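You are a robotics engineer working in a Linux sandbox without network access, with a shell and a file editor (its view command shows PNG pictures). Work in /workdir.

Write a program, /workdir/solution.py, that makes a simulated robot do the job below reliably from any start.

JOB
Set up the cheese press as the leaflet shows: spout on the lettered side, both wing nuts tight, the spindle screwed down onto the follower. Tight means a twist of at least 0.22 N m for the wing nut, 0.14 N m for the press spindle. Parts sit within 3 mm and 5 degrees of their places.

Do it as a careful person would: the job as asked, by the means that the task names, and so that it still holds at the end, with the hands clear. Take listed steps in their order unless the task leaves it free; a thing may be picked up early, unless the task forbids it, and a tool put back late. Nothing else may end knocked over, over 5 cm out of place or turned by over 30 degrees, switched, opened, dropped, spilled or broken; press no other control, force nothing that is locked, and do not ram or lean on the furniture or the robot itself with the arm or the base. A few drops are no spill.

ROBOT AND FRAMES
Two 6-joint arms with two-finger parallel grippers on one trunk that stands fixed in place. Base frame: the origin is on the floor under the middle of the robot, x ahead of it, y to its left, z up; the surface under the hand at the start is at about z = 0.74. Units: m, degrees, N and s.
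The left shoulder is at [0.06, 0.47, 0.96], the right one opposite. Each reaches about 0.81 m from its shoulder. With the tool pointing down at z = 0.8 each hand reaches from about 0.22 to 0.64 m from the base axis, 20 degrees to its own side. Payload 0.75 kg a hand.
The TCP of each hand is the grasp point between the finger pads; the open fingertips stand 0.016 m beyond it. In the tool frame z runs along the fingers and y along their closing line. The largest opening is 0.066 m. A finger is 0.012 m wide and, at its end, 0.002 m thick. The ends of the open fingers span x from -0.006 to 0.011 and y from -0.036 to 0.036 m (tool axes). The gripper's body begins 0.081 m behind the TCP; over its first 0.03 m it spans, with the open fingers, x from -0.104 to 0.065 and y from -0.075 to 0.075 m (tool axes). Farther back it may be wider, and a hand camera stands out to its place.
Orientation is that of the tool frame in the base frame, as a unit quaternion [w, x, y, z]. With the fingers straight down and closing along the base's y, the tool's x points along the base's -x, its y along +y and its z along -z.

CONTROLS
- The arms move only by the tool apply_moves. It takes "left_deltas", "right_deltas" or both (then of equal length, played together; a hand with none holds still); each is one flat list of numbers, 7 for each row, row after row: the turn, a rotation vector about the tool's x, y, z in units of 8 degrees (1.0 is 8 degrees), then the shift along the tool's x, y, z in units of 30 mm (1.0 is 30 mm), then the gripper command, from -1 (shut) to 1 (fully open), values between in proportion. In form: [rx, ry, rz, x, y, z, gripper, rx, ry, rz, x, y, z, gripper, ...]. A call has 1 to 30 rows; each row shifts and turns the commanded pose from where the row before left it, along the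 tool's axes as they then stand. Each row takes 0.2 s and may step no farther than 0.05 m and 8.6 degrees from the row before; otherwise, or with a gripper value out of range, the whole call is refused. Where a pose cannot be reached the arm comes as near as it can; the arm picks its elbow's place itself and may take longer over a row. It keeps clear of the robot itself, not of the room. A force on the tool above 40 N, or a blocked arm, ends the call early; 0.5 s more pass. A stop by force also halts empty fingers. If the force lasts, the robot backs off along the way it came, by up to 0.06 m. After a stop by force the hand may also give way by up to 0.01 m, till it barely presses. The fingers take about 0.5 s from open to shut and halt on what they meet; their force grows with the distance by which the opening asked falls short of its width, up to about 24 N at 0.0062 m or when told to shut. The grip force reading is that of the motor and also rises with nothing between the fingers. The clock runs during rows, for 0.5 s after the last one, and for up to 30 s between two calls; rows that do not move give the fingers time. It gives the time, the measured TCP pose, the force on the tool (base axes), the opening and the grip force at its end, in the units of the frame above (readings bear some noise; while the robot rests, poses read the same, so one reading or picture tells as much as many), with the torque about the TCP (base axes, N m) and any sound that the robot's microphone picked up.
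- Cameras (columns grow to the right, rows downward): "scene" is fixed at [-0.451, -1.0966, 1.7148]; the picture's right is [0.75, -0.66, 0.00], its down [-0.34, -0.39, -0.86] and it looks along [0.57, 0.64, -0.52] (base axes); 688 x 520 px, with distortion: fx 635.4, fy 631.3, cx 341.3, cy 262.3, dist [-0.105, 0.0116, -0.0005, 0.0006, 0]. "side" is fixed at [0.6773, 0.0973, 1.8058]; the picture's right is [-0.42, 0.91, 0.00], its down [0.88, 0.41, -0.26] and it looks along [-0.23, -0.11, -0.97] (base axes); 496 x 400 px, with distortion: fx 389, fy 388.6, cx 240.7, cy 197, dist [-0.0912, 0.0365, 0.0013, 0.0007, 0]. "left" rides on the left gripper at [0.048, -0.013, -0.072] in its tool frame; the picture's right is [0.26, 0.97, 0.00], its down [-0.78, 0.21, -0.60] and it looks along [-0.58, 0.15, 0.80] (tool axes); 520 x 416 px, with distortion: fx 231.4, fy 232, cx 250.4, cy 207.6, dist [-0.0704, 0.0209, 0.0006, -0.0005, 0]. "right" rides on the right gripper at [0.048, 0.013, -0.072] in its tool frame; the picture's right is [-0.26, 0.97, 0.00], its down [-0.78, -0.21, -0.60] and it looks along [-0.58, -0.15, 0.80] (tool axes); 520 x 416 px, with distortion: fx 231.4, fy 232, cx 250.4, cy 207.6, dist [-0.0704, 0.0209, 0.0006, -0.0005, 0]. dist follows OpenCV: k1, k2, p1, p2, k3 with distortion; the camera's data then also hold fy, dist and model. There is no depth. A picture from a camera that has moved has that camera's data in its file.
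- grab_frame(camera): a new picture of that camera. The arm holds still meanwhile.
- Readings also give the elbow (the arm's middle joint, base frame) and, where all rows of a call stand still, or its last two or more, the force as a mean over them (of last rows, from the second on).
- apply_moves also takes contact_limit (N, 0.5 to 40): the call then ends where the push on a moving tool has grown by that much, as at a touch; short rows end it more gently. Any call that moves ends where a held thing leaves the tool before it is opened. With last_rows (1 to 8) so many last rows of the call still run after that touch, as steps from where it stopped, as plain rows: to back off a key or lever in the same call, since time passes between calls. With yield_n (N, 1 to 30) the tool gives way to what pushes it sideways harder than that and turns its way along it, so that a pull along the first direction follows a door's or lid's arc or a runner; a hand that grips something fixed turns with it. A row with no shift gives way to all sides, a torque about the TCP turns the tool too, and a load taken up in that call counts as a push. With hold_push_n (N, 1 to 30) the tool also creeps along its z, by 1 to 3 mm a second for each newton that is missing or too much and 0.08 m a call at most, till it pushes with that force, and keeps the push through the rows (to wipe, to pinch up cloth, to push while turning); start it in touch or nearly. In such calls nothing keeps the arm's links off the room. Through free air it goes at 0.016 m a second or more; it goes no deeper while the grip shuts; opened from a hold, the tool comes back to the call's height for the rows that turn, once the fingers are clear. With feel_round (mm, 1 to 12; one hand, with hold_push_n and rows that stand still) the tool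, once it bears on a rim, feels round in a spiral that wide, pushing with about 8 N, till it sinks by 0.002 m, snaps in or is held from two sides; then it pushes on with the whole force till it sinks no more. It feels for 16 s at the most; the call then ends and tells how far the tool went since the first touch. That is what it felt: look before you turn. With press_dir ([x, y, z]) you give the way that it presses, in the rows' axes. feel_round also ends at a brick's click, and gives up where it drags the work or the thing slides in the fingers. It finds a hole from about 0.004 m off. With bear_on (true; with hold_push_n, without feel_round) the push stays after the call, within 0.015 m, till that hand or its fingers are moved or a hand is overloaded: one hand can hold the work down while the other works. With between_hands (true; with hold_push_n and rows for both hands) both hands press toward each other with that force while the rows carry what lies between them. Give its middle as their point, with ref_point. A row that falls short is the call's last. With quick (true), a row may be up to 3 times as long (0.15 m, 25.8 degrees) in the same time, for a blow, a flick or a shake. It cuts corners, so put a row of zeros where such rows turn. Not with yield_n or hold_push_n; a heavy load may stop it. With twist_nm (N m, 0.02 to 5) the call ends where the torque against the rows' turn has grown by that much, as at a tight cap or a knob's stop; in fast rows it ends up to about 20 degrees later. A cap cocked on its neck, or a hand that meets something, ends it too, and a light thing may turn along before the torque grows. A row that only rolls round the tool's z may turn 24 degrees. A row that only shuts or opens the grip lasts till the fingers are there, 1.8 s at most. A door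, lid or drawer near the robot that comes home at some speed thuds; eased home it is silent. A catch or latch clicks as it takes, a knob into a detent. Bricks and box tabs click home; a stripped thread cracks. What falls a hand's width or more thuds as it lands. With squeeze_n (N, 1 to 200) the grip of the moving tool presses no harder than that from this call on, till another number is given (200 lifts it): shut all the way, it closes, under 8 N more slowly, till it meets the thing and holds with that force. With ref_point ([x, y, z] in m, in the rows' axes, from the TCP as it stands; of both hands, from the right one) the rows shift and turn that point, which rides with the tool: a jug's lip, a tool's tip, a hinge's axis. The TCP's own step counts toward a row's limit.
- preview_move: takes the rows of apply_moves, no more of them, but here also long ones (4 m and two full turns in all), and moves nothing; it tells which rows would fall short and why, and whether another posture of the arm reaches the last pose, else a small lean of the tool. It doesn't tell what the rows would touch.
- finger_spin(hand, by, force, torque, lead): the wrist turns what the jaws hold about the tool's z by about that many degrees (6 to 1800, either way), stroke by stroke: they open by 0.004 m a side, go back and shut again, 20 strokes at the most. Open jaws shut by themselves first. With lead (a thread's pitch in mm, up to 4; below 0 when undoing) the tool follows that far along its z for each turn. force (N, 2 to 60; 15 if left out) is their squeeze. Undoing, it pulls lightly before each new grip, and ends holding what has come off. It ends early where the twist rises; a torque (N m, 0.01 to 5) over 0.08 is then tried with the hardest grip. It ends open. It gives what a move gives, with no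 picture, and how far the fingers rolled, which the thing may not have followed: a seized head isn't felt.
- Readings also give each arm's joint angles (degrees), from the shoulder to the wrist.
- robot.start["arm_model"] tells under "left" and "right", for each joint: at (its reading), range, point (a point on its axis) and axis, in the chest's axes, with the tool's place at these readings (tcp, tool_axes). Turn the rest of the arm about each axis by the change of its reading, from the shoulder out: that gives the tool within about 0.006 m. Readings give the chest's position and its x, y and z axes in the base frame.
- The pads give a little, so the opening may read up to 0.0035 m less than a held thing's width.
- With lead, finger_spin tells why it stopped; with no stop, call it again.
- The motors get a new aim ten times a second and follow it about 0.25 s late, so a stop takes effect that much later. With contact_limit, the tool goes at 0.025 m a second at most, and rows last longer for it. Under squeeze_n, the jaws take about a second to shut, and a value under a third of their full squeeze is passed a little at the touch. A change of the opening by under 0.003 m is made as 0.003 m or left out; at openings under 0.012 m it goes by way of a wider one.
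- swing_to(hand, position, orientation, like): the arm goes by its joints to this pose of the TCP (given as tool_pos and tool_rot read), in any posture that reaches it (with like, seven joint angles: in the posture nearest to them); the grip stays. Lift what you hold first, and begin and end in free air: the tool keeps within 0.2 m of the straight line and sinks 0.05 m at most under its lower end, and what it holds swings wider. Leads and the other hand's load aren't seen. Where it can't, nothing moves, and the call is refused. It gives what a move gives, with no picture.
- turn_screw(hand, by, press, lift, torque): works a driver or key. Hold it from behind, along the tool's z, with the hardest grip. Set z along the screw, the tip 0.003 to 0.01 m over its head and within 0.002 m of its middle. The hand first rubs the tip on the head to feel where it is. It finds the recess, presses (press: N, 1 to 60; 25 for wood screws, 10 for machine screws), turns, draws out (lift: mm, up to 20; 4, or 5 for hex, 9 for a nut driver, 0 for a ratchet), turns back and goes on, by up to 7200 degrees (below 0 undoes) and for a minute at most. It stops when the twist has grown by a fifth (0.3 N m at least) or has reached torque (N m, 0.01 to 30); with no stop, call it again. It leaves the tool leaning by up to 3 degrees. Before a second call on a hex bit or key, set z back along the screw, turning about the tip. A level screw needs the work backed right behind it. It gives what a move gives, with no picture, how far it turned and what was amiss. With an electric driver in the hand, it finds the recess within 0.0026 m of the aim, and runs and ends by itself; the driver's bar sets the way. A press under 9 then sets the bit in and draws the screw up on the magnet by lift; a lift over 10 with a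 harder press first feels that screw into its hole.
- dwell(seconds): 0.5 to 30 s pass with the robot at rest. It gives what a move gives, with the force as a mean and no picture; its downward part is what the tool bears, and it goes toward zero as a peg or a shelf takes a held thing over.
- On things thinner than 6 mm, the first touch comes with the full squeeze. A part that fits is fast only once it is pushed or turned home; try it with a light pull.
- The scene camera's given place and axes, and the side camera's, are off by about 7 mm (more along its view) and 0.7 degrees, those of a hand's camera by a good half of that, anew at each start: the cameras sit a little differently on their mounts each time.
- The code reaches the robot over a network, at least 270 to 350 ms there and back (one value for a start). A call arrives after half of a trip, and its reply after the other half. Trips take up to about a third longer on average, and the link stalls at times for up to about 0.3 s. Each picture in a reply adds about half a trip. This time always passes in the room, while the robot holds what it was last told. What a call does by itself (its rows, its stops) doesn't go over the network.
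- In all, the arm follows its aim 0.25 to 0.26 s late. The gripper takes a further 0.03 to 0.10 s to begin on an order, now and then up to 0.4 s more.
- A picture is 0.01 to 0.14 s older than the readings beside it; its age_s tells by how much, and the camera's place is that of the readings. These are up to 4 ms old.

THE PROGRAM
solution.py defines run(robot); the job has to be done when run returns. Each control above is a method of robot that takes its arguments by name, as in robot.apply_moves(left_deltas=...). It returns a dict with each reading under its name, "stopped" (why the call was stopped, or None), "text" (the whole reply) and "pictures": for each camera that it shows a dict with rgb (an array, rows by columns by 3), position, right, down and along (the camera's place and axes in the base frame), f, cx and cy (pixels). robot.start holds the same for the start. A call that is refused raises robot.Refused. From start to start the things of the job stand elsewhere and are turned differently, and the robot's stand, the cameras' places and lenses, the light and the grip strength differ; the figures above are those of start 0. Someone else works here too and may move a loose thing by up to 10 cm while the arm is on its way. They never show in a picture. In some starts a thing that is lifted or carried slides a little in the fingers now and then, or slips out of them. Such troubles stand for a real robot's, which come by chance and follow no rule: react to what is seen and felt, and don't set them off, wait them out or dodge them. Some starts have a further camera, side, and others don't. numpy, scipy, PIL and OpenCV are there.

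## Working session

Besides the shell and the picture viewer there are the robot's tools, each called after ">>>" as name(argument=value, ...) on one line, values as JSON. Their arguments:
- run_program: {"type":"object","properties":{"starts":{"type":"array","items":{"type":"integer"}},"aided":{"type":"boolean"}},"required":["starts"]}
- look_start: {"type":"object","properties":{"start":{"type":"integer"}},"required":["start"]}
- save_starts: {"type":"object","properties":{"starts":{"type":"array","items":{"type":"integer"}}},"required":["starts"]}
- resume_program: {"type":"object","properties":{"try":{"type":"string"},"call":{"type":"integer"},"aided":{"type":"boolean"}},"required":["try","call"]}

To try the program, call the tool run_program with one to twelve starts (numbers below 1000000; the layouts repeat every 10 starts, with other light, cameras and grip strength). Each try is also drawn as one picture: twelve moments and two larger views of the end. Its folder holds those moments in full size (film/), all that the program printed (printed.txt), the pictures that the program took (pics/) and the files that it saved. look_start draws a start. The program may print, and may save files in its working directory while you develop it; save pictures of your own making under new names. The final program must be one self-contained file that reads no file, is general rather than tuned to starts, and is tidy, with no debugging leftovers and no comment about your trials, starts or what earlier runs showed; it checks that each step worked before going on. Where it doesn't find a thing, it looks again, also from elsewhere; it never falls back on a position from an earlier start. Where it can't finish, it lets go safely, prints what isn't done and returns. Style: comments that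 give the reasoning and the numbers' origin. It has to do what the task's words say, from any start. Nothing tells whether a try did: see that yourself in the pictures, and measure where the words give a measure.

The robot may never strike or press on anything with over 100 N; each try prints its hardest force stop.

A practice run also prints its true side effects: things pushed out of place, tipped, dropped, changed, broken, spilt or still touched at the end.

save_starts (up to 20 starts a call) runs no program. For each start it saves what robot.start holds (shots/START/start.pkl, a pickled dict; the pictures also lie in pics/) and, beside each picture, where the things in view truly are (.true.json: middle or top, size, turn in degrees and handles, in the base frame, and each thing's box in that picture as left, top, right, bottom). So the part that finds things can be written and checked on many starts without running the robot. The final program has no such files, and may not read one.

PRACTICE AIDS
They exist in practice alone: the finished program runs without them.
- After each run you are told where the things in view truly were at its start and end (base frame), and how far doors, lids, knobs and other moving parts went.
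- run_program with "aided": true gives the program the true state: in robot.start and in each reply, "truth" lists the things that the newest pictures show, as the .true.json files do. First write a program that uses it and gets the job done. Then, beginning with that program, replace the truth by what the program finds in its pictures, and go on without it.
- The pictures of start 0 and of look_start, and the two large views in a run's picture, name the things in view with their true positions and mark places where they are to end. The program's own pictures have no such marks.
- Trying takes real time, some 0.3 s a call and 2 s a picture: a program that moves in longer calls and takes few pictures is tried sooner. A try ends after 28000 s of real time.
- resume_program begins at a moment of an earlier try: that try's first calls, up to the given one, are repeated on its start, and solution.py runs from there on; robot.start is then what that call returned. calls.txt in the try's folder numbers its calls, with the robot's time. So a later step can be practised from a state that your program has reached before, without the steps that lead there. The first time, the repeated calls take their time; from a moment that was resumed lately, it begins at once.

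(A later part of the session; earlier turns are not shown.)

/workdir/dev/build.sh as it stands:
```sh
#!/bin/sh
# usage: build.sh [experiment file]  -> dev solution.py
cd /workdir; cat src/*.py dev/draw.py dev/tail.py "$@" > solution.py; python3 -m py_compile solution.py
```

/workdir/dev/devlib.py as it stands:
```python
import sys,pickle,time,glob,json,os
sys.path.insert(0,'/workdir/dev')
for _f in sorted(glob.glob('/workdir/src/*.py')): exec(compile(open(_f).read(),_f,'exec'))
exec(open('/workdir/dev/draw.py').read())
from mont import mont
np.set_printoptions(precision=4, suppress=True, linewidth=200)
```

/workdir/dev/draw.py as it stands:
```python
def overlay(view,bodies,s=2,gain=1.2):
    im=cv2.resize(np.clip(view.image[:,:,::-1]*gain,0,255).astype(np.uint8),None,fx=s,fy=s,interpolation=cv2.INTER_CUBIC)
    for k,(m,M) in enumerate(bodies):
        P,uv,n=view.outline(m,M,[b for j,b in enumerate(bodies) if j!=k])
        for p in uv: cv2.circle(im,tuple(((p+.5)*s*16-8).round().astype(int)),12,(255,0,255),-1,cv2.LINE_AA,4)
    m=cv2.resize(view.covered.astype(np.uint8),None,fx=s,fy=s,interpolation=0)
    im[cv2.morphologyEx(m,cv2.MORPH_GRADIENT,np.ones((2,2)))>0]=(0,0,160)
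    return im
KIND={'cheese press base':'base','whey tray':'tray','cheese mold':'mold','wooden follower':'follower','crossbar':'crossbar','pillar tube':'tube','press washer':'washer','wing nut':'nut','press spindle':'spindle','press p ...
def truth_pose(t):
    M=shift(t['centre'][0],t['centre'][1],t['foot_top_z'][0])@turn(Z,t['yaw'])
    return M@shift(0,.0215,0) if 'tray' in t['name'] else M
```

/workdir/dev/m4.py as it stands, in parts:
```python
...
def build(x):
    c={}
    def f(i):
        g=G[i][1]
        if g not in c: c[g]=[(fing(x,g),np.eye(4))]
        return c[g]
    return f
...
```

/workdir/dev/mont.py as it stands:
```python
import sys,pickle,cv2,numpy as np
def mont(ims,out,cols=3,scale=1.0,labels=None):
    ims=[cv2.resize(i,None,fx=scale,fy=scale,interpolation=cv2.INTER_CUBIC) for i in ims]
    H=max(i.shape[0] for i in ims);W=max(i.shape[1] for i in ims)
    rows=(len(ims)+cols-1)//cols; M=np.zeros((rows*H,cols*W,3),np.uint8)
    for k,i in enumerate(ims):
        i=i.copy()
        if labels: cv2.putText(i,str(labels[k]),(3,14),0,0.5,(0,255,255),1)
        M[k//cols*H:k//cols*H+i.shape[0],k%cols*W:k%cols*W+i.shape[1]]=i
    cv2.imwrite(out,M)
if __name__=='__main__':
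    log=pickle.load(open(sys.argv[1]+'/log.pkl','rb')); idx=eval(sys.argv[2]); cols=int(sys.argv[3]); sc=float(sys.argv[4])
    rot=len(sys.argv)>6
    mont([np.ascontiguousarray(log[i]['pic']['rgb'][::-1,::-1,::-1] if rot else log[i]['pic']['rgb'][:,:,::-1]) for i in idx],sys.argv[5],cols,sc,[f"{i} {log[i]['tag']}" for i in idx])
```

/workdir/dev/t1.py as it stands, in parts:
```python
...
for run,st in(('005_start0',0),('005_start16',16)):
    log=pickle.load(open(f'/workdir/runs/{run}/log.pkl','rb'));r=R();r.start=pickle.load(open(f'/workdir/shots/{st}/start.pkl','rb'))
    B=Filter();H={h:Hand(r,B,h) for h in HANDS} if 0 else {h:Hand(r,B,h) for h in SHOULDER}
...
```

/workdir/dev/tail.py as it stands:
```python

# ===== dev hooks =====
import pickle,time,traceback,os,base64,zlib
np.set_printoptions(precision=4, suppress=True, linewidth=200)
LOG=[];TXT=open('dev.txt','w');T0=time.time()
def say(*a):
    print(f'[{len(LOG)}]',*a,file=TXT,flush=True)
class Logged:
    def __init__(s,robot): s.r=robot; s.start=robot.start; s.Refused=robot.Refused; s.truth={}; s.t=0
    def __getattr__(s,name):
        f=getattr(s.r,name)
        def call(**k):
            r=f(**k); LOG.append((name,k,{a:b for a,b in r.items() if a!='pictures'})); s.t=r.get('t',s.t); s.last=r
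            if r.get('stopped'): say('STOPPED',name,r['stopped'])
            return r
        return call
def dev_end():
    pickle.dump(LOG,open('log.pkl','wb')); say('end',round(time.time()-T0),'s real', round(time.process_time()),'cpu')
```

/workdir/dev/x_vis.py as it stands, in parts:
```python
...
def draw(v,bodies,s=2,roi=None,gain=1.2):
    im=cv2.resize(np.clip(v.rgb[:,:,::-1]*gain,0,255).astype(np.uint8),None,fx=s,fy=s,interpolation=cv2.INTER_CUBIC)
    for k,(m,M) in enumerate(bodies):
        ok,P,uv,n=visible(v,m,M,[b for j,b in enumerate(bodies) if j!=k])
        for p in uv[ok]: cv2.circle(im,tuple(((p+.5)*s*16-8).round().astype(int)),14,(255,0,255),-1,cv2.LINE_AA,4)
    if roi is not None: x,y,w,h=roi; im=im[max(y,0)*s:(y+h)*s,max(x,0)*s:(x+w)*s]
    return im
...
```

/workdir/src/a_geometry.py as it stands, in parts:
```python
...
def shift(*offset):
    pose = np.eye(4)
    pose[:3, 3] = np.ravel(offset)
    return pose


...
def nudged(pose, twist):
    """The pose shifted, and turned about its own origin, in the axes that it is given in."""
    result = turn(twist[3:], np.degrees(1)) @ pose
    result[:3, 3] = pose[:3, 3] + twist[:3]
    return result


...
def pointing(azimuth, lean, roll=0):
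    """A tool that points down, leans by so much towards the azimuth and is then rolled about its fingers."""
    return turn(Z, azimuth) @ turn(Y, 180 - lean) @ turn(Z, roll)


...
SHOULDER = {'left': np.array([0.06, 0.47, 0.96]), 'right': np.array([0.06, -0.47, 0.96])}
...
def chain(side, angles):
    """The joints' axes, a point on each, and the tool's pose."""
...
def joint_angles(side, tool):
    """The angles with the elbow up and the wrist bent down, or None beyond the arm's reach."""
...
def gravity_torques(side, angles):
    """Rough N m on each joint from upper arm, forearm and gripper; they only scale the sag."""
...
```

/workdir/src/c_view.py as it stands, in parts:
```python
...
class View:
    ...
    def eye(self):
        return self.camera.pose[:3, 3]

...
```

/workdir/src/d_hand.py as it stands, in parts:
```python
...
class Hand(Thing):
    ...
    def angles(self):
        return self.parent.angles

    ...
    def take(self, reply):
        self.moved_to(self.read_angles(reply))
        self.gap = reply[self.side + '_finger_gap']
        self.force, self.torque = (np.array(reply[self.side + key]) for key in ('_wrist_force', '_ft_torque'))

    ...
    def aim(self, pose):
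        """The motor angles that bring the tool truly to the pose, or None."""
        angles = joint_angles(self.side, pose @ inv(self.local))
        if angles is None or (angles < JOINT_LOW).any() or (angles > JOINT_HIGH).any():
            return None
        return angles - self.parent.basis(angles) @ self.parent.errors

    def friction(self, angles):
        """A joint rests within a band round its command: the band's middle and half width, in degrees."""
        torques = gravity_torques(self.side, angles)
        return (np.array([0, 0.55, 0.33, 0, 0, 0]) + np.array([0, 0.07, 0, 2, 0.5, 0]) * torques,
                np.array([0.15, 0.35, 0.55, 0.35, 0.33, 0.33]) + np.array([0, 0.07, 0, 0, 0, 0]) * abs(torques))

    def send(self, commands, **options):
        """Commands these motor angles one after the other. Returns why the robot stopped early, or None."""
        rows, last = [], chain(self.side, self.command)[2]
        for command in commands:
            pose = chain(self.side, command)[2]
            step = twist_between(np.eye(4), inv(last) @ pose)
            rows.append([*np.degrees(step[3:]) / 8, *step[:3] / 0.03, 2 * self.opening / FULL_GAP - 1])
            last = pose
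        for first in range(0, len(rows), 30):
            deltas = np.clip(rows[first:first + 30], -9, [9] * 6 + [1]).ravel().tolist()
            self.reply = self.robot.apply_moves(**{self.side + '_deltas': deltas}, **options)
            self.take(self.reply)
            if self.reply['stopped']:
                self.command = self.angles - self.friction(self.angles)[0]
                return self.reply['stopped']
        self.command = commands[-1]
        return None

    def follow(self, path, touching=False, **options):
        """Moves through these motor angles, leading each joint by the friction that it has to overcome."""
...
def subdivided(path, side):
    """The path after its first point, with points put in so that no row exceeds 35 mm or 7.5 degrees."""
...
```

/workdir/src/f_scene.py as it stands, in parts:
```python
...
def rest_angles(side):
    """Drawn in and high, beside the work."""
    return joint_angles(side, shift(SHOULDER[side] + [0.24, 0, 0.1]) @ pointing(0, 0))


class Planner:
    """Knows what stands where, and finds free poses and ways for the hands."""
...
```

```bash
cd /workdir
head -40 runs/007_start4/dev.txt; tail -1 runs/007_start4/dev.txt; ls runs/007_start4/pics | head -12; cat runs/007_start4/pics/$(ls runs/007_start4/pics | grep json | sed -n 6p)
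cat >> dev/devlib.py <<'E'
def load_pic(png):
    d=json.load(open(png[:-4]+'.json')); d['rgb']=np.ascontiguousarray(cv2.imread(png)[:,:,::-1]); return d
def run_pics(run): return [f for f in sorted(glob.glob(f'/workdir/runs/{run}/pics/*.png'),key=lambda f:int(os.path.basename(f).split('_')[0])) if not os.path.basename(f).startswith('000')]
E
cd dev; python3 - <<'E'
from devlib import *
F=run_pics('007_start4'); mont([cv2.imread(f) for f in F],'/workdir/v/a.png',4,.8,[os.path.basename(f) for f in F])
E
```

```text
[3] right [ 0.3  1.1 -0.7] [-0.02  0.33 -0.13  0.26  0.05  0.08]
[4]     [ 0.4  0.9 -1.1] [ 0.36  0.34 -0.06 -0.25 -0.02  0.03]
[5]     [-0.3  1.5 -0.6] [ 0.09  0.16 -0.01  0.31 -0.05 -0.39]
[6]     [-0.2 -1.5  1.4] [-0.21 -0.5   0.12 -0.11 -0.09  0.14]
[7]     [-1.1  0.2  0.5] [ 0.08 -0.04 -0.06  0.11  0.31 -0.04]
[8]     [ 0.1 -0.3  0.3] [ 0.01  0.2  -0.21 -0.1   0.33 -0.22]
[10] right [ 1.4 -1.5  1. ] [-0.11  0.13 -0.37 -0.33  0.58  0.  ]
[11]     [ 0.9  1.7 -0.9] [ 0.02  0.1   0.03 -0.02 -0.54  0.14]
[12]     [-0.4  0.4 -0.5] [-0.03 -0.07  0.2   0.22 -0.27 -0.14]
[13]     [ 0.5 -0.2 -0.3] [ 0.02 -0.07  0.16 -0.2  -0.2  -0.1 ]
[14]     [-0.9  0.1  2.1] [ 0.11 -0.07 -0.3   0.    0.37  0.11]
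[15]     [-0.7  1.   0.6] [ 0.08  0.08 -0.22  0.16  0.11  0.08]
[17] right [ 1.5  0.8 -1.7] [-0.03  0.09  0.22 -0.1  -0.59 -0.36]
[18]     [-0.9 -1.2  1. ] [-0.05  0.19 -0.62  0.12  0.96  0.41]
[19]     [ 0.4 -0.1  1.6] [ 0.03  0.19 -0.63 -0.19  0.48  0.45]
[20]     [-0.3  0.9  0. ] [ 0.02  0.11 -0.21  0.18  0.05 -0.47]
[21]     [ 0.6  0.5 -1.2] [ 0.01 -0.    0.26 -0.06 -0.42 -0.19]
[22]     [-1.4 -0.2 -0.8] [ 0.05 -0.09  0.26  0.13  0.09  0.09]
[24] right [-0.8  1.7  1. ] [ 0.1  -0.44  0.45  0.32 -0.65  0.07]
[25]     [-1.  -1.8 -0.4] [-0.1  -0.17  0.29 -0.14  0.09 -0.07]
[26]     [ 1.3 -0.2 -0.5] [-0.08  0.33 -0.36 -0.03  0.2  -0.08]
[27]     [ 0.9  1.5 -0.7] [ 0.11  0.37 -0.38  0.04  0.14  0.1 ]
[28]     [-1.1 -0.1  1.3] [ 0.07 -0.45  0.39 -0.05 -0.28  0.09]
[29]     [-0.8 -1.6  1.2] [-0.17 -0.29  0.15  0.05  0.13 -0.3 ]
[31] right [0.8 1.2 0.6] [-0.1   0.49 -0.76  0.65  0.74 -0.22]
[33] right [ 2.1  0.9 -3. ] [ 0.31  0.26  0.17 -0.88 -0.73  0.38]
[35] right [-1.5  0.1  6.1] [-0.42 -1.08  0.11  0.73  0.3  -0.66]
[38] left [ 2.5 -0.9 -0.9] [ 0.26  0.45 -0.19 -0.2  -0.37 -0.19]
[40] left [-0.6  0.2 -1.9] [ 0.    0.24  0.02 -0.12  0.21 -0.23]
[42] left [ 0.8 -3.5 -1.1] [-0.02  0.92 -1.4  -0.41  0.44  0.24]
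[44] left [-2.8  0.2  1.7] [-0.03 -0.68  0.6  -0.23 -0.14 -0.45]
[46] left [ 0.5 -1.2  0.3] [ 0.06  0.6  -0.9  -0.53  0.98  0.05]
[48] left [ 3.5 -1.5 -3.8] [-0.35  0.22  0.51  0.92 -1.44 -0.02]
[50] left [-0.9 -0.5  7. ] [ 0.32 -0.73 -0.47 -0.55  0.93 -0.12]
[52] end 77 s real 2 cpu
[52] end 77 s real 2 cpu
000_left.json
000_left.png
000_right.json
000_right.png
000_scene.json
000_scene.png
000_side.json
000_side.png
011_right.json
011_right.png
020_right.json
020_right.png
{"position": [0.2303, -0.0871, 1.1129], "right": [0.2558, 0.9668, 0.0002], "down": [0.777, -0.2057, 0.5949], "along": [0.5752, -0.152, -0.8038], "f": 231.4, "cx": 250.4, "cy": 207.6, "fy": 232.0, "dist": [-0.0704, 0.0209, 0.0006, -0.0005, 0], "model": "radial", "age_s": 0.127}
```

View /workdir/v/a.png

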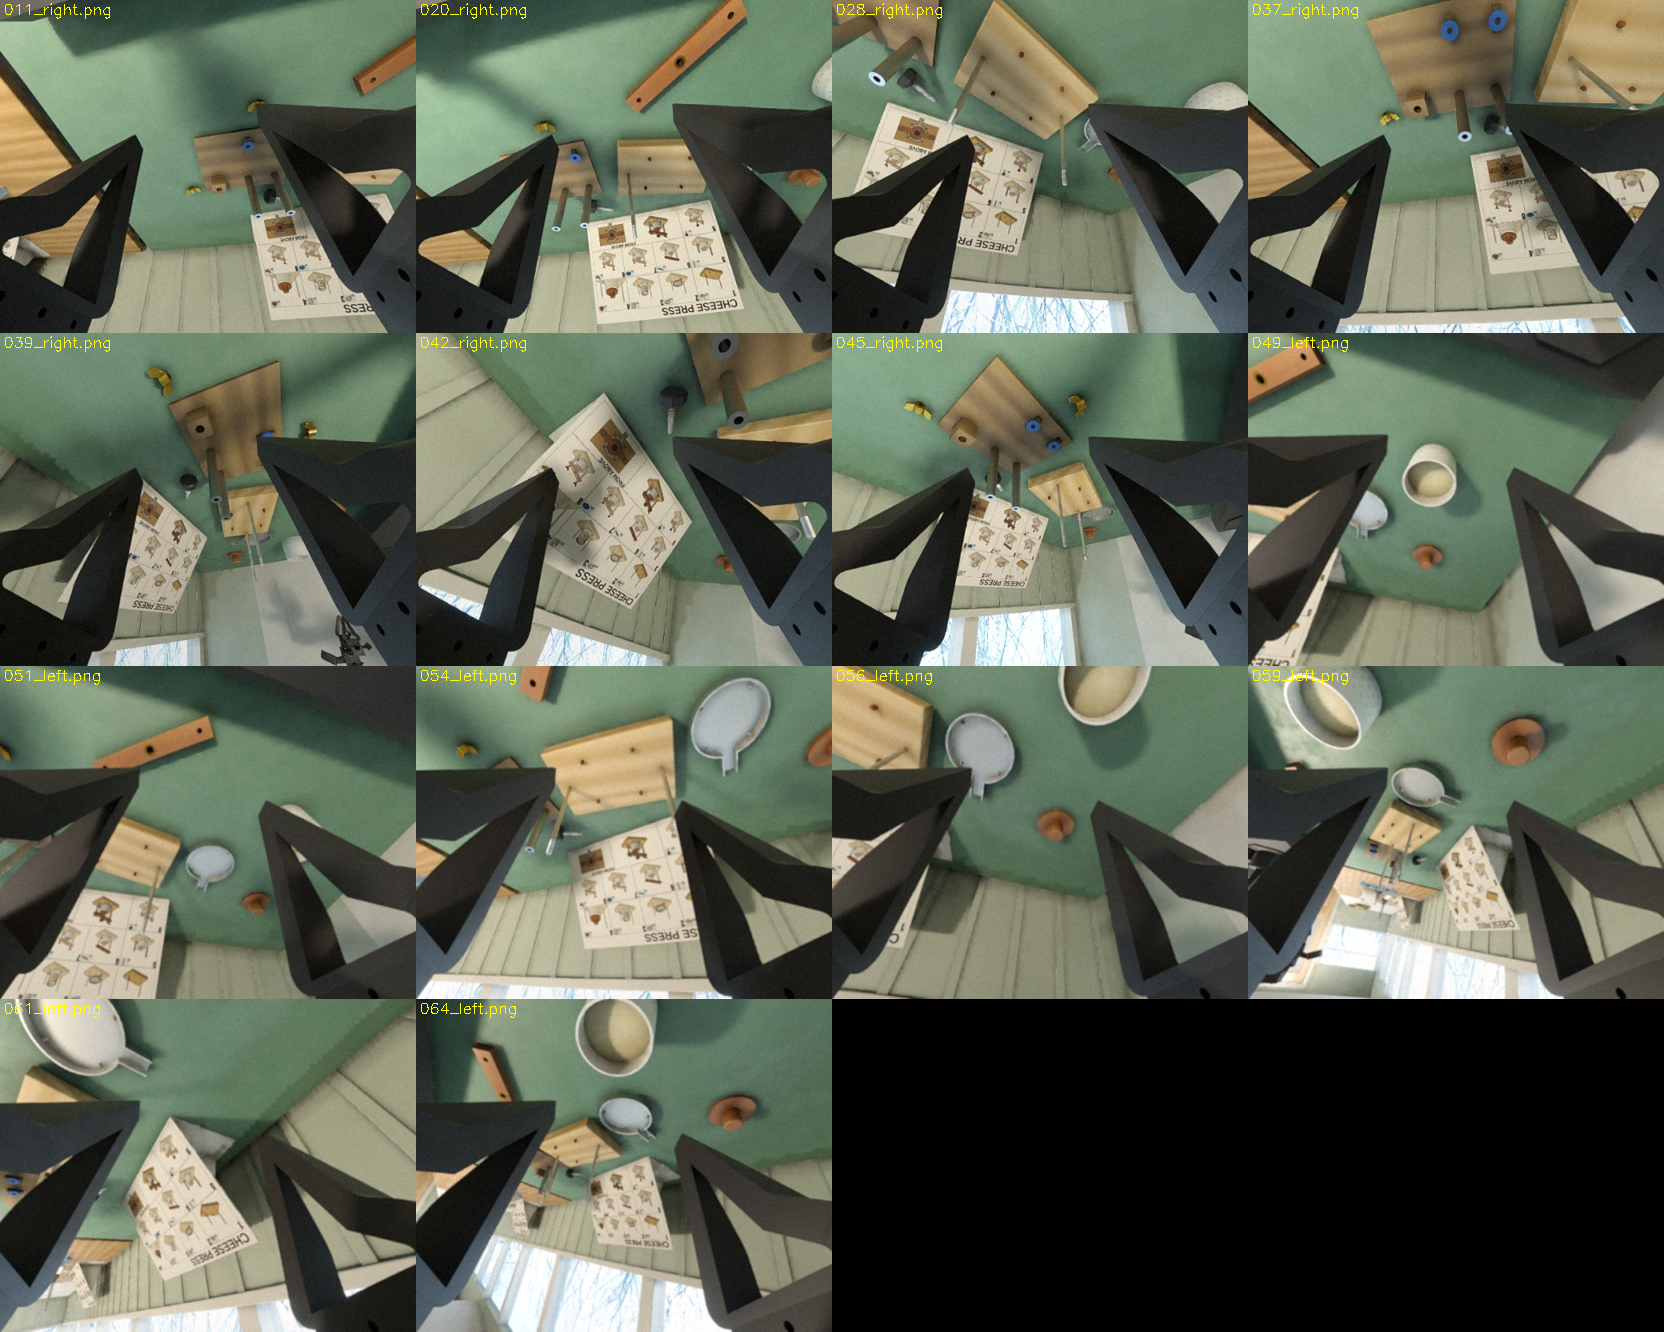

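```bash
cd /workdir/dev; cat >> devlib.py <<'E'
def rpose(r,h):
    M=shift(r[h+'_tool_pos']);M[:3,:3]=Rotation.from_quat(np.roll(r[h+'_tool_rot'],-1)).as_matrix();return M
def after_rows(M,d):
    out=[]
    for row in np.reshape(d,(-1,7)):
        M=M@nudged(np.eye(4),np.r_[row[3:6]*.03,np.radians(row[:3]*8)]);out.append(M)
    return out
E
cat > t3.py <<'E'
from devlib import *
BIG=[];SM=[]
for st in range(10):
    L=pickle.load(open(f'/workdir/runs/007_start{st}/log.pkl','rb'));S=pickle.load(open(f'/workdir/shots/{st}/start.pkl','rb'))
    for h in SHOULDER:
        M=rpose(S,h);q=joint_angles(h,M);qc=q.copy();rec=[]
        for name,k,r in L:
            if name=='apply_moves' and h+'_deltas' in k:
                Ms=after_rows(M,k[h+'_deltas']);M=Ms[-1];Q=[qc]+[joint_angles(h,m) for m in Ms];q1=joint_angles(h,rpose(r,h))
                rec.append((st,q1-q,Q[-1]-qc,q-qc,q1-Q[-1],gravity_torques(h,q1),Q[-1]-Q[max(0,len(Q)-4)],len(Ms)));q,qc=q1,Q[-1]
        for x in rec: (BIG if x[-1]>2 else SM).append(x)
for j in range(6):
    A=np.array([(x[4][j],x[5][j],np.sign(x[6][j]),x[0]) for x in BIG if abs(x[6][j])>1.2])
    X_=np.c_[np.ones(len(A)),A[:,1],A[:,2],A[:,2]*abs(A[:,1])];c=np.linalg.lstsq(X_,A[:,0],rcond=1e-3)[0];r=A[:,0]-X_@c
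    print(j,len(A),c.round(2),'rms',r.std().round(2),'per start half',[round(float(-(A[:,0]-X_[:,:2]@c[:2])[A[:,3]==s]@A[A[:,3]==s,2]/(A[:,3]==s).sum()),2) for s in range(10)])
import matplotlib; matplotlib.use('Agg'); import matplotlib.pyplot as plt
f,ax=plt.subplots(2,3,figsize=(15,9))
for j in range(6):
    a=ax.flat[j]
    mid=[np.array([0,.55,.33,0,0,0])[j]+np.array([0,.07,0,2,.5,0])[j]*x[5][j] for x in SM]
    a.scatter([x[2][j]-(x[3][j]-m) for x,m in zip(SM,mid)],[x[1][j] for x in SM],c=[x[0] for x in SM],s=9,cmap='tab10');a.grid();a.set_xlabel('cmd - q(before) + middle');a.set_ylabel('dq');a.set_title(j)
plt.tight_layout();plt.savefig('/workdir/v/a.png',dpi=90)
E
python3 t3.py
```

```text
0 160 [0.09 0.   0.01 0.  ] rms 0.36 per start half [-0.02, -0.02, -0.02, 0.07, -0.04, 0.01, -0.09, 0.01, -0.07, 0.04]
1 160 [-0.65  0.14 -0.61 -0.01] rms 0.28 per start half [0.72, 0.61, 0.75, 0.61, 0.72, 0.74, 0.72, 0.71, 0.68, 0.7]
2 162 [ 6.94 -1.65 -2.66  0.58] rms 0.39 per start half [0.3, 0.19, 0.33, 0.23, 0.3, 0.38, 0.29, 0.2, 0.27, 0.35]
3 100 [-0.19 -1.79 -0.88  2.51] rms 0.36 per start half [0.48, 0.36, 0.41, 0.28, 0.45, 0.51, 0.44, 0.45, 0.46, 0.43]
4 154 [-0.14 -1.01  0.01 -2.71] rms 0.28 per start half [0.5, 0.43, 0.37, 0.34, 0.32, 0.32, 0.32, 0.4, 0.38, 0.48]
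5 180 [ 0.09  1.31 -0.13 -5.07] rms 0.52 per start half [0.16, 0.15, 0.2, 0.07, 0.08, 0.17, 0.09, 0.2, 0.14, 0.24]Traceback (most recent call last):
  File "/workdir/dev/t3.py", line 16, in <module>
    import matplotlib; matplotlib.use('Agg'); import matplotlib.pyplot as plt
    ^^^^^^^^^^^^^^^^^
ModuleNotFoundError: No module named 'matplotlib'
```

View /workdir/v/a.png

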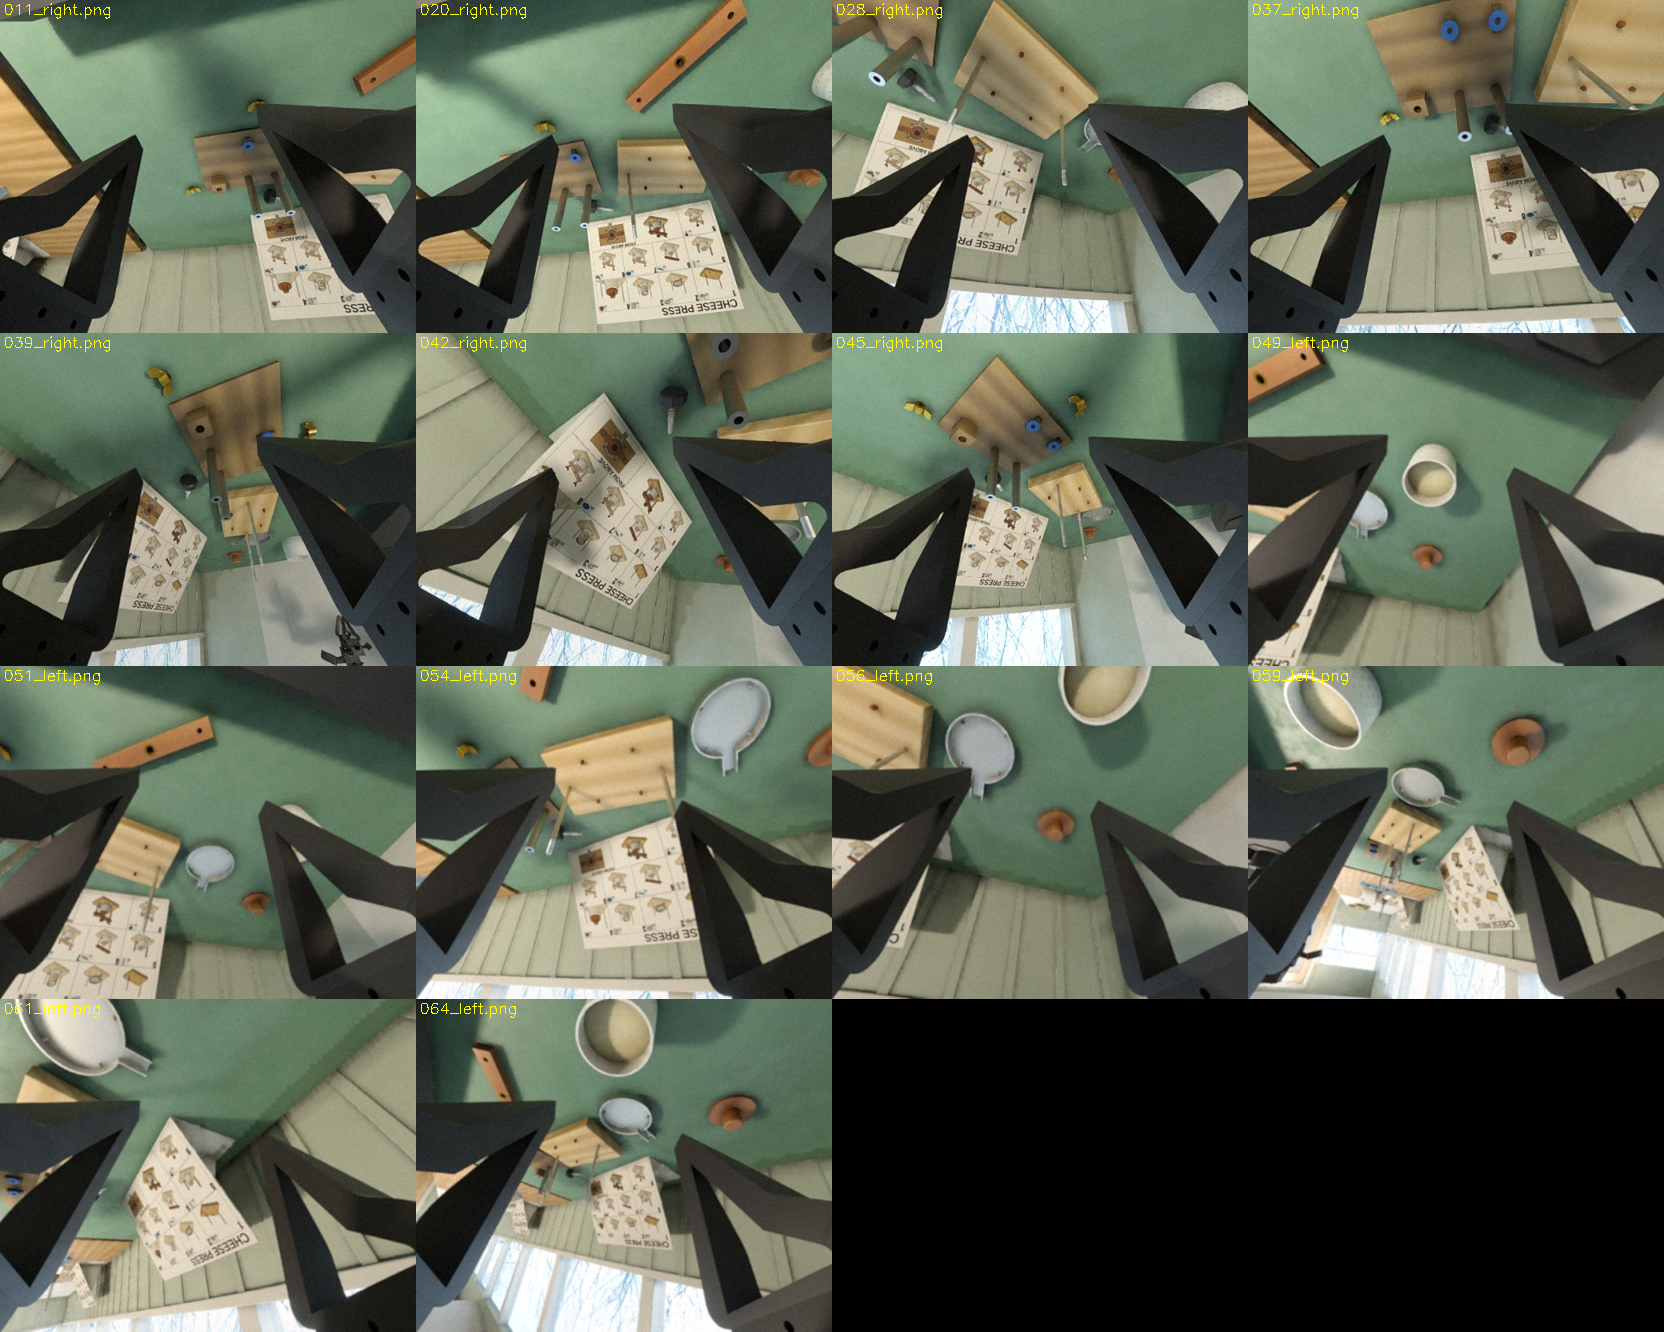

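```bash
cd /workdir/dev; python3 - <<'E'
s=open('t3.py').read().split('import matplotlib')[0].replace("for x in rec: (BIG","PAIR+=[(a,b) for a,b in zip(rec,rec[1:]) if b[-1]<=2]\n        for x in rec: (BIG").replace("BIG=[];","PAIR=[];BIG=[];")
s=s.split("for j in range(6):")[0]+'''
for j in range(6):
    print('joint',j)
    for rev in(0,1):
        A=np.array([(abs(b[2][j]),b[1][j]*np.sign(b[2][j])) for a,b in PAIR if abs(a[1][j])>.12 and np.sign(a[1][j])==np.sign(a[2][j]) and (a[1][j]*b[2][j]<0)==rev])
        A=A[A[:,0].argsort()]
        print('  rev' if rev else '  on ',len(A),' '.join(f'{p[:,0].mean():.2f}>{p[:,1].mean():.2f}({p[:,1].std():.2f})' for p in np.array_split(A,6)))
'''
exec(s)
E
```

```text
joint 0
  on  36 0.02>0.20(0.13) 0.05>0.12(0.11) 0.08>0.07(0.12) 0.10>0.16(0.05) 0.19>0.23(0.14) 0.44>0.46(0.16)
  rev 66 0.05>-0.03(0.14) 0.21>0.06(0.06) 0.25>0.07(0.09) 0.26>0.07(0.08) 0.30>0.11(0.10) 0.46>0.33(0.20)
joint 1
  on  31 0.02>0.27(0.08) 0.05>0.20(0.07) 0.07>0.16(0.06) 0.11>0.12(0.06) 0.15>0.51(0.22) 0.23>0.36(0.15)
  rev 94 0.49>-0.04(0.11) 1.06>0.10(0.18) 1.41>0.02(0.09) 1.59>0.06(0.11) 1.79>0.23(0.22) 2.15>0.61(0.40)
joint 2
  on  39 0.02>0.31(0.26) 0.07>0.28(0.19) 0.10>0.21(0.20) 0.16>0.31(0.36) 0.23>0.42(0.23) 0.43>0.66(0.18)
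  rev 110 0.58>0.02(0.25) 0.91>0.15(0.31) 0.97>0.25(0.24) 1.00>0.30(0.33) 1.15>0.38(0.40) 1.61>0.75(0.44)
joint 3
  on  28 0.02>0.19(0.12) 0.07>0.26(0.09) 0.11>0.20(0.13) 0.16>0.20(0.06) 0.23>0.38(0.14) 0.36>0.36(0.14)
  rev 125 0.26>0.01(0.20) 0.52>0.18(0.16) 0.56>0.22(0.17) 0.59>0.33(0.20) 0.63>0.34(0.17) 0.93>0.58(0.34)
joint 4
  on  33 0.02>0.17(0.14) 0.04>0.09(0.07) 0.07>0.26(0.26) 0.14>0.27(0.24) 0.23>0.26(0.19) 0.36>0.60(0.28)
  rev 115 0.25>-0.12(0.21) 0.53>0.31(0.26) 0.57>0.23(0.21) 0.60>0.31(0.27) 0.74>0.35(0.29) 1.19>0.96(0.33)
joint 5
  on  29 0.01>0.09(0.06) 0.04>0.14(0.12) 0.08>0.25(0.11) 0.14>0.18(0.16) 0.21>0.25(0.08) 0.32>0.50(0.18)
  rev 109 0.11>-0.14(0.12) 0.46>0.05(0.17) 0.54>0.29(0.21) 0.57>0.28(0.30) 0.60>0.32(0.28) 0.82>0.50(0.28)
```

```bash
cd /workdir; cat > dev/e2.py <<'E'
def run(robot):
    robot=Logged(robot);P=Planner(robot);h=P.right;rng=np.random.default_rng(1);D=[]
    try:
        for hand in P.hands: hand.follow(subdivided([hand.angles,rest_angles(hand.side)],hand.side))
        for x,y,z,az,lean,roll in[(.40,-.1,.98,0,0,0),(.4,-.4,.9,0,0,90),(.42,-.08,1.03,50,35,0)]:
            goal=shift(x,y,z)@pointing(az,lean,roll);q=h.aim(goal)
            # reset the command to a known pose
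            T_=chain('right',q)[2];r=robot.swing_to(hand='right',position=T_[:3,3].tolist(),orientation=np.roll(Rotation.from_matrix(T_[:3,:3]).as_quat(),1).tolist());h.take(r);h.command=q.copy()
            for k in range(2):
                d=rng.choice([-1,1],6)*2.;h.send(list(np.linspace(h.command,h.command+d,4)[1:]));say('step',d,(h.angles-h.command).round(2))
                for i in range(4): h.send([h.command]);say('    ',round(robot.t,1),(h.angles-h.command).round(2))
            for k in range(2):
                d=rng.choice([-1,1],6)*2.;mid,half=h.friction(h.angles);c=h.command+d;h.send(list(np.linspace(h.command,c,4)[1:])+[c,c,c-np.sign(d)*half*.8]);say('relaxed',d,(h.angles-h.command-mid).round(2))
                for i in range(3): h.send([h.command]);say('    ',round(robot.t,1),(h.angles-h.command-mid).round(2))
            for k in range(40):
                mid,half=h.friction(h.angles);q0=h.angles.copy();sg=rng.choice([-1,1],6);a=rng.uniform(.3,1.,6)*half+rng.uniform(0,.6,6);c=q0-mid+sg*a
                h.send([c,c,c,q0-mid+sg*np.maximum(a-half,0)]);D.append((a,half,sg,(h.angles-q0)*sg,h.angles.copy()))
    except Exception: say(traceback.format_exc())
    pickle.dump(D,open('D.pkl','wb'));dev_end()
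E
dev/build.sh dev/e2.py
```

```text
(no output)
```

>>> run_program(starts=[0,1], aided=true)

```text
start 0: the program ran to its end; ended at 273 s after 179 calls; force stops 0; side effects: none; picture: runs/008_start0/film.png
truly, at the start (base frame, m): cheese press base middle [0.55, 0.002, 0.843], turned -94.0 degrees; whey tray middle [0.504, 0.221, 0.75], turned -88.0 degrees; cheese mold middle [0.46, 0.389, 0.782], turned 69.0 degrees; wooden follower middle [0.604, 0.375, 0.762], turned -88.0 degrees; crossbar middle [0.355, 0.015, 0.75], turned 49.0 degrees; pillar tube middle [0.585, -0.22, 0.812], turned -90.0 degrees; press washer middle [0.473, -0.22, 0.762], turned -90.0 degrees; pillar tube middle [0.585, -0.29, 0.812], turned -90.0 degrees; press washer middle [0.473, -0.29, 0.762], turned -90.0 degrees; wing nut middle [0.663, -0.318, 0.749], turned -20.0 degrees; wing nut middle [0.4, -0.378, 0.749], turned 153.0 degrees; press spindle middle [0.639, -0.195, 0.772], turned -64.0 degrees; press parts board middle [0.53, -0.3, 0.762], turned -90.0 degrees; cheese press leaflet middle [0.82, -0.087, 0.873], turned -91.0 degrees
truly, at the end (base frame, m): cheese press base middle [0.55, 0.002, 0.843], turned -94.0 degrees; whey tray middle [0.504, 0.221, 0.75], turned -88.0 degrees; cheese mold middle [0.46, 0.389, 0.782], turned 69.0 degrees; wooden follower middle [0.604, 0.375, 0.762], turned -88.0 degrees; crossbar middle [0.355, 0.015, 0.75], turned 49.0 degrees; pillar tube middle [0.585, -0.22, 0.812], turned -90.0 degrees; press washer middle [0.473, -0.22, 0.762], turned -90.0 degrees; pillar tube middle [0.585, -0.29, 0.812], turned -90.0 degrees; press washer middle [0.473, -0.29, 0.762], turned -90.0 degrees; wing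 nut middle [0.663, -0.318, 0.749], turned -20.0 degrees; wing nut middle [0.4, -0.378, 0.749], turned 153.0 degrees; press spindle middle [0.639, -0.195, 0.772], turned -64.0 degrees

start 1: the program ran to its end; ended at 281 s after 179 calls; force stops 0; side effects: none; picture: runs/008_start1/film.png
truly, at the start (base frame, m): cheese press base middle [0.53, -0.023, 0.843], turned 154.0 degrees; whey tray middle [0.571, 0.201, 0.75], turned -88.0 degrees; cheese mold middle [0.315, 0.216, 0.782], turned 128.0 degrees; wooden follower middle [0.619, 0.355, 0.762], turned 91.0 degrees; crossbar middle [0.3, -0.079, 0.75], turned 102.0 degrees; pillar tube middle [0.601, -0.25, 0.812], turned -94.0 degrees; press washer middle [0.49, -0.242, 0.762], turned -94.0 degrees; pillar tube middle [0.597, -0.319, 0.812], turned -94.0 degrees; press washer middle [0.485, -0.312, 0.762], turned -94.0 degrees; wing nut middle [0.605, -0.435, 0.759], turned -11.0 degrees; wing nut middle [0.403, -0.24, 0.749], turned -108.0 degrees; press spindle middle [0.4, -0.396, 0.762], turned -94.0 degrees; press parts board middle [0.541, -0.326, 0.762], turned -94.0 degrees
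truly, at the end (base frame, m): cheese press base middle [0.53, -0.023, 0.843], turned 154.0 degrees; whey tray middle [0.571, 0.201, 0.75], turned -88.0 degrees; cheese mold middle [0.315, 0.216, 0.782], turned 128.0 degrees; wooden follower middle [0.619, 0.355, 0.762], turned 91.0 degrees; crossbar middle [0.3, -0.079, 0.75], turned 102.0 degrees; pillar tube middle [0.601, -0.25, 0.812], turned -94.0 degrees; press washer middle [0.49, -0.242, 0.762], turned -94.0 degrees; pillar tube middle [0.597, -0.319, 0.812], turned -94.0 degrees; press washer middle [0.485, -0.312, 0.762], turned -94.0 degrees; wing nut middle [0.605, -0.435, 0.759], turned -11.0 degrees; wing nut middle [0.403, -0.24, 0.749], turned -108.0 degrees; press spindle middle [0.4, -0.396, 0.762], turned -94.0 degrees
```

```bash
cd /workdir; head -38 runs/008_start0/dev.txt; tail -1 runs/008_start0/dev.txt; python3 - <<'E'
import pickle,numpy as np
for st in(0,1):
  D=np.array(pickle.load(open(f'runs/008_start{st}/D.pkl','rb')))
  for j in range(6):
    for sg in(1,-1):
        A=D[D[:,2,j]==sg][:,:,j];A=np.c_[A[:,0]-A[:,1],A[:,3]];A=A[A[:,0].argsort()]
        print(st,j,sg,' '.join(f'{p[:,0].mean():.2f}>{p[:,1].mean():.2f}({p[:,1].std():.2f})' for p in np.array_split(A,6)))
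E
```

```text
[4] step [-2.  2.  2.  2. -2. -2.] [ 0.13  0.49 -0.24 -0.43  0.41  0.34]
[5]      12.5 [ 0.06  0.55 -0.23 -0.02  0.41  0.12]
[6]      13.5 [ 0.05  0.54 -0.17 -0.03  0.37  0.11]
[7]      14.5 [ 0.07  0.6  -0.21 -0.11  0.43  0.03]
[8]      15.5 [ 0.07  0.58 -0.11 -0.11  0.36  0.03]
[9] step [ 2.  2. -2. -2.  2. -2.] [-0.08  0.37  0.9   0.29 -0.49  0.23]
[10]      18.0 [-0.09  0.39  0.87  0.28 -0.48  0.22]
[11]      19.0 [-0.09  0.42  0.81  0.28 -0.45  0.22]
[12]      20.0 [-0.09  0.45  0.75  0.28 -0.43  0.22]
[13]      21.0 [-0.09  0.45  0.74  0.28 -0.41  0.22]
[14] relaxed [-2.  2. -2. -2.  2.  2.] [-0.02 -0.23  0.3  -0.37 -0.06  0.15]
[15]      24.1 [-0.02 -0.24  0.34 -0.37 -0.09  0.14]
[16]      25.1 [-0.02 -0.26  0.39 -0.37 -0.12  0.15]
[17]      26.1 [-0.01 -0.27  0.43 -0.38 -0.15  0.05]
[18] relaxed [-2. -2.  2.  2.  2.  2.] [ 0.01  0.15  0.24 -0.12  0.05  0.11]
[19]      29.1 [ 0.01  0.15  0.23 -0.12  0.07  0.11]
[20]      30.1 [ 0.01  0.15  0.23 -0.12  0.07  0.11]
[21]      31.2 [ 0.01  0.15  0.22 -0.12  0.09  0.11]
[63] step [ 2.  2. -2.  2. -2.  2.] [ 0.03  0.29  0.76 -0.16  0.15  0.35]
[64]      100.8 [ 0.04  0.32  0.7  -0.09  0.09  0.16]
[65]      101.8 [ 0.05  0.31  0.72 -0.02 -0.02  0.13]
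[66]      102.8 [ 0.06  0.32  0.68 -0.02  0.01  0.14]
[67]      103.8 [ 0.05  0.35  0.64 -0.02  0.02  0.13]
[68] step [-2.  2.  2.  2. -2. -2.] [ 0.13  0.21 -0.    0.1   0.09 -0.02]
[69]      106.3 [ 0.1   0.2   0.1   0.11 -0.01 -0.05]
[70]      107.3 [ 0.08  0.21  0.16  0.11 -0.07 -0.09]
[71]      108.3 [ 0.04  0.29  0.07  0.15  0.1  -0.13]
[72]      109.3 [ 0.13  0.32  0.07 -0.05  0.1   0.07]
[73] relaxed [-2. -2.  2.  2. -2.  2.] [ 0.05 -0.21  0.29 -0.06 -0.3   0.01]
[74]      112.4 [-0.05 -0.22  0.29  0.14 -0.31 -0.21]
[75]      113.4 [-0.05 -0.22  0.29  0.14 -0.31 -0.21]
[76]      114.4 [-0.05 -0.21  0.26  0.14 -0.28 -0.2 ]
[77] relaxed [-2. -2. -2. -2.  2. -2.] [-0.06  0.09 -0.05 -0.11 -0.1  -0.1 ]
[78]      117.4 [-0.16  0.09 -0.04  0.04  0.13 -0.36]
[79]      118.4 [-0.16  0.08 -0.05  0.04  0.15 -0.35]
[80]      119.5 [-0.16  0.07 -0.06  0.03  0.17 -0.35]
[122] step [ 2. -2.  2.  2.  2.  2.] [-0.05  1.74  0.12 -0.34 -0.    0.12]
[123]      189.6 [-0.03  1.7   0.18 -0.35 -0.02  0.13]
[179] end 200 s real 1 cpu
0 0 1 -0.00>-0.00(0.06) 0.07>0.10(0.07) 0.18>0.18(0.11) 0.27>0.31(0.09) 0.42>0.41(0.12) 0.54>0.52(0.09)
0 0 -1 -0.01>0.05(0.11) 0.08>0.09(0.08) 0.16>0.17(0.10) 0.26>0.30(0.09) 0.38>0.45(0.11) 0.50>0.59(0.12)
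0 1 1 -0.30>-0.01(0.06) -0.14>0.04(0.03) -0.04>0.05(0.10) 0.04>0.04(0.05) 0.15>0.17(0.18) 0.39>0.37(0.15)
0 1 -1 -0.40>0.04(0.03) -0.19>0.02(0.06) -0.06>0.13(0.10) 0.03>0.20(0.14) 0.16>0.40(0.17) 0.33>0.57(0.14)
0 2 1 -0.20>0.15(0.11) -0.08>0.23(0.16) 0.02>0.36(0.16) 0.12>0.42(0.17) 0.22>0.52(0.18) 0.37>0.75(0.16)
0 2 -1 -0.17>0.08(0.10) -0.01>0.06(0.12) 0.10>0.18(0.13) 0.19>0.25(0.16) 0.27>0.37(0.20) 0.40>0.43(0.30)
0 3 1 -0.01>0.13(0.14) 0.07>0.16(0.17) 0.23>0.19(0.15) 0.30>0.51(0.23) 0.39>0.40(0.12) 0.48>0.47(0.17)
0 3 -1 -0.11>0.09(0.14) -0.00>0.11(0.13) 0.06>0.15(0.16) 0.16>0.31(0.09) 0.29>0.42(0.13) 0.40>0.33(0.19)
0 4 1 -0.06>0.14(0.14) 0.05>0.11(0.18) 0.14>0.27(0.17) 0.24>0.29(0.12) 0.33>0.45(0.12) 0.46>0.51(0.21)
0 4 -1 -0.09>0.05(0.21) 0.04>0.15(0.13) 0.15>0.23(0.18) 0.25>0.39(0.18) 0.35>0.53(0.17) 0.48>0.57(0.17)
0 5 1 -0.05>0.17(0.23) 0.07>0.16(0.19) 0.15>0.25(0.19) 0.25>0.29(0.17) 0.37>0.62(0.26) 0.47>0.59(0.11)
0 5 -1 -0.08>0.07(0.13) 0.10>0.16(0.14) 0.19>0.32(0.23) 0.25>0.47(0.19) 0.36>0.42(0.20) 0.47>0.64(0.14)
1 0 1 -0.00>0.02(0.05) 0.07>0.10(0.05) 0.18>0.18(0.07) 0.27>0.31(0.09) 0.42>0.40(0.08) 0.54>0.55(0.06)
1 0 -1 -0.01>0.09(0.10) 0.08>0.13(0.09) 0.16>0.19(0.05) 0.26>0.30(0.10) 0.38>0.46(0.10) 0.50>0.56(0.06)
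1 1 1 -0.30>0.00(0.04) -0.14>0.03(0.03) -0.04>-0.00(0.06) 0.04>0.03(0.06) 0.15>0.22(0.08) 0.39>0.39(0.20)
1 1 -1 -0.39>0.01(0.06) -0.19>0.08(0.12) -0.06>0.26(0.13) 0.03>0.26(0.14) 0.16>0.45(0.13) 0.33>0.57(0.17)
1 2 1 -0.20>0.20(0.14) -0.08>0.25(0.24) 0.02>0.48(0.17) 0.12>0.45(0.20) 0.22>0.60(0.25) 0.37>0.81(0.11)
1 2 -1 -0.17>-0.03(0.10) -0.01>0.03(0.08) 0.10>0.08(0.12) 0.19>0.13(0.18) 0.27>0.21(0.21) 0.40>0.34(0.15)
1 3 1 -0.01>0.12(0.21) 0.07>0.11(0.21) 0.23>0.28(0.24) 0.30>0.41(0.25) 0.39>0.39(0.15) 0.48>0.58(0.20)
1 3 -1 -0.11>0.09(0.14) -0.00>0.14(0.14) 0.06>0.23(0.15) 0.16>0.24(0.16) 0.29>0.39(0.18) 0.40>0.49(0.31)
1 4 1 -0.06>-0.02(0.17) 0.05>0.08(0.12) 0.14>0.10(0.22) 0.24>0.31(0.18) 0.33>0.31(0.20) 0.46>0.48(0.20)
1 4 -1 -0.09>0.20(0.18) 0.04>0.25(0.19) 0.15>0.40(0.14) 0.25>0.44(0.15) 0.35>0.56(0.18) 0.48>0.69(0.16)
1 5 1 -0.05>0.16(0.17) 0.07>0.13(0.16) 0.15>0.28(0.14) 0.25>0.46(0.20) 0.37>0.45(0.13) 0.47>0.55(0.16)
1 5 -1 -0.08>0.13(0.16) 0.10>0.21(0.19) 0.19>0.31(0.22) 0.25>0.48(0.17) 0.36>0.43(0.22) 0.47>0.53(0.20)
```

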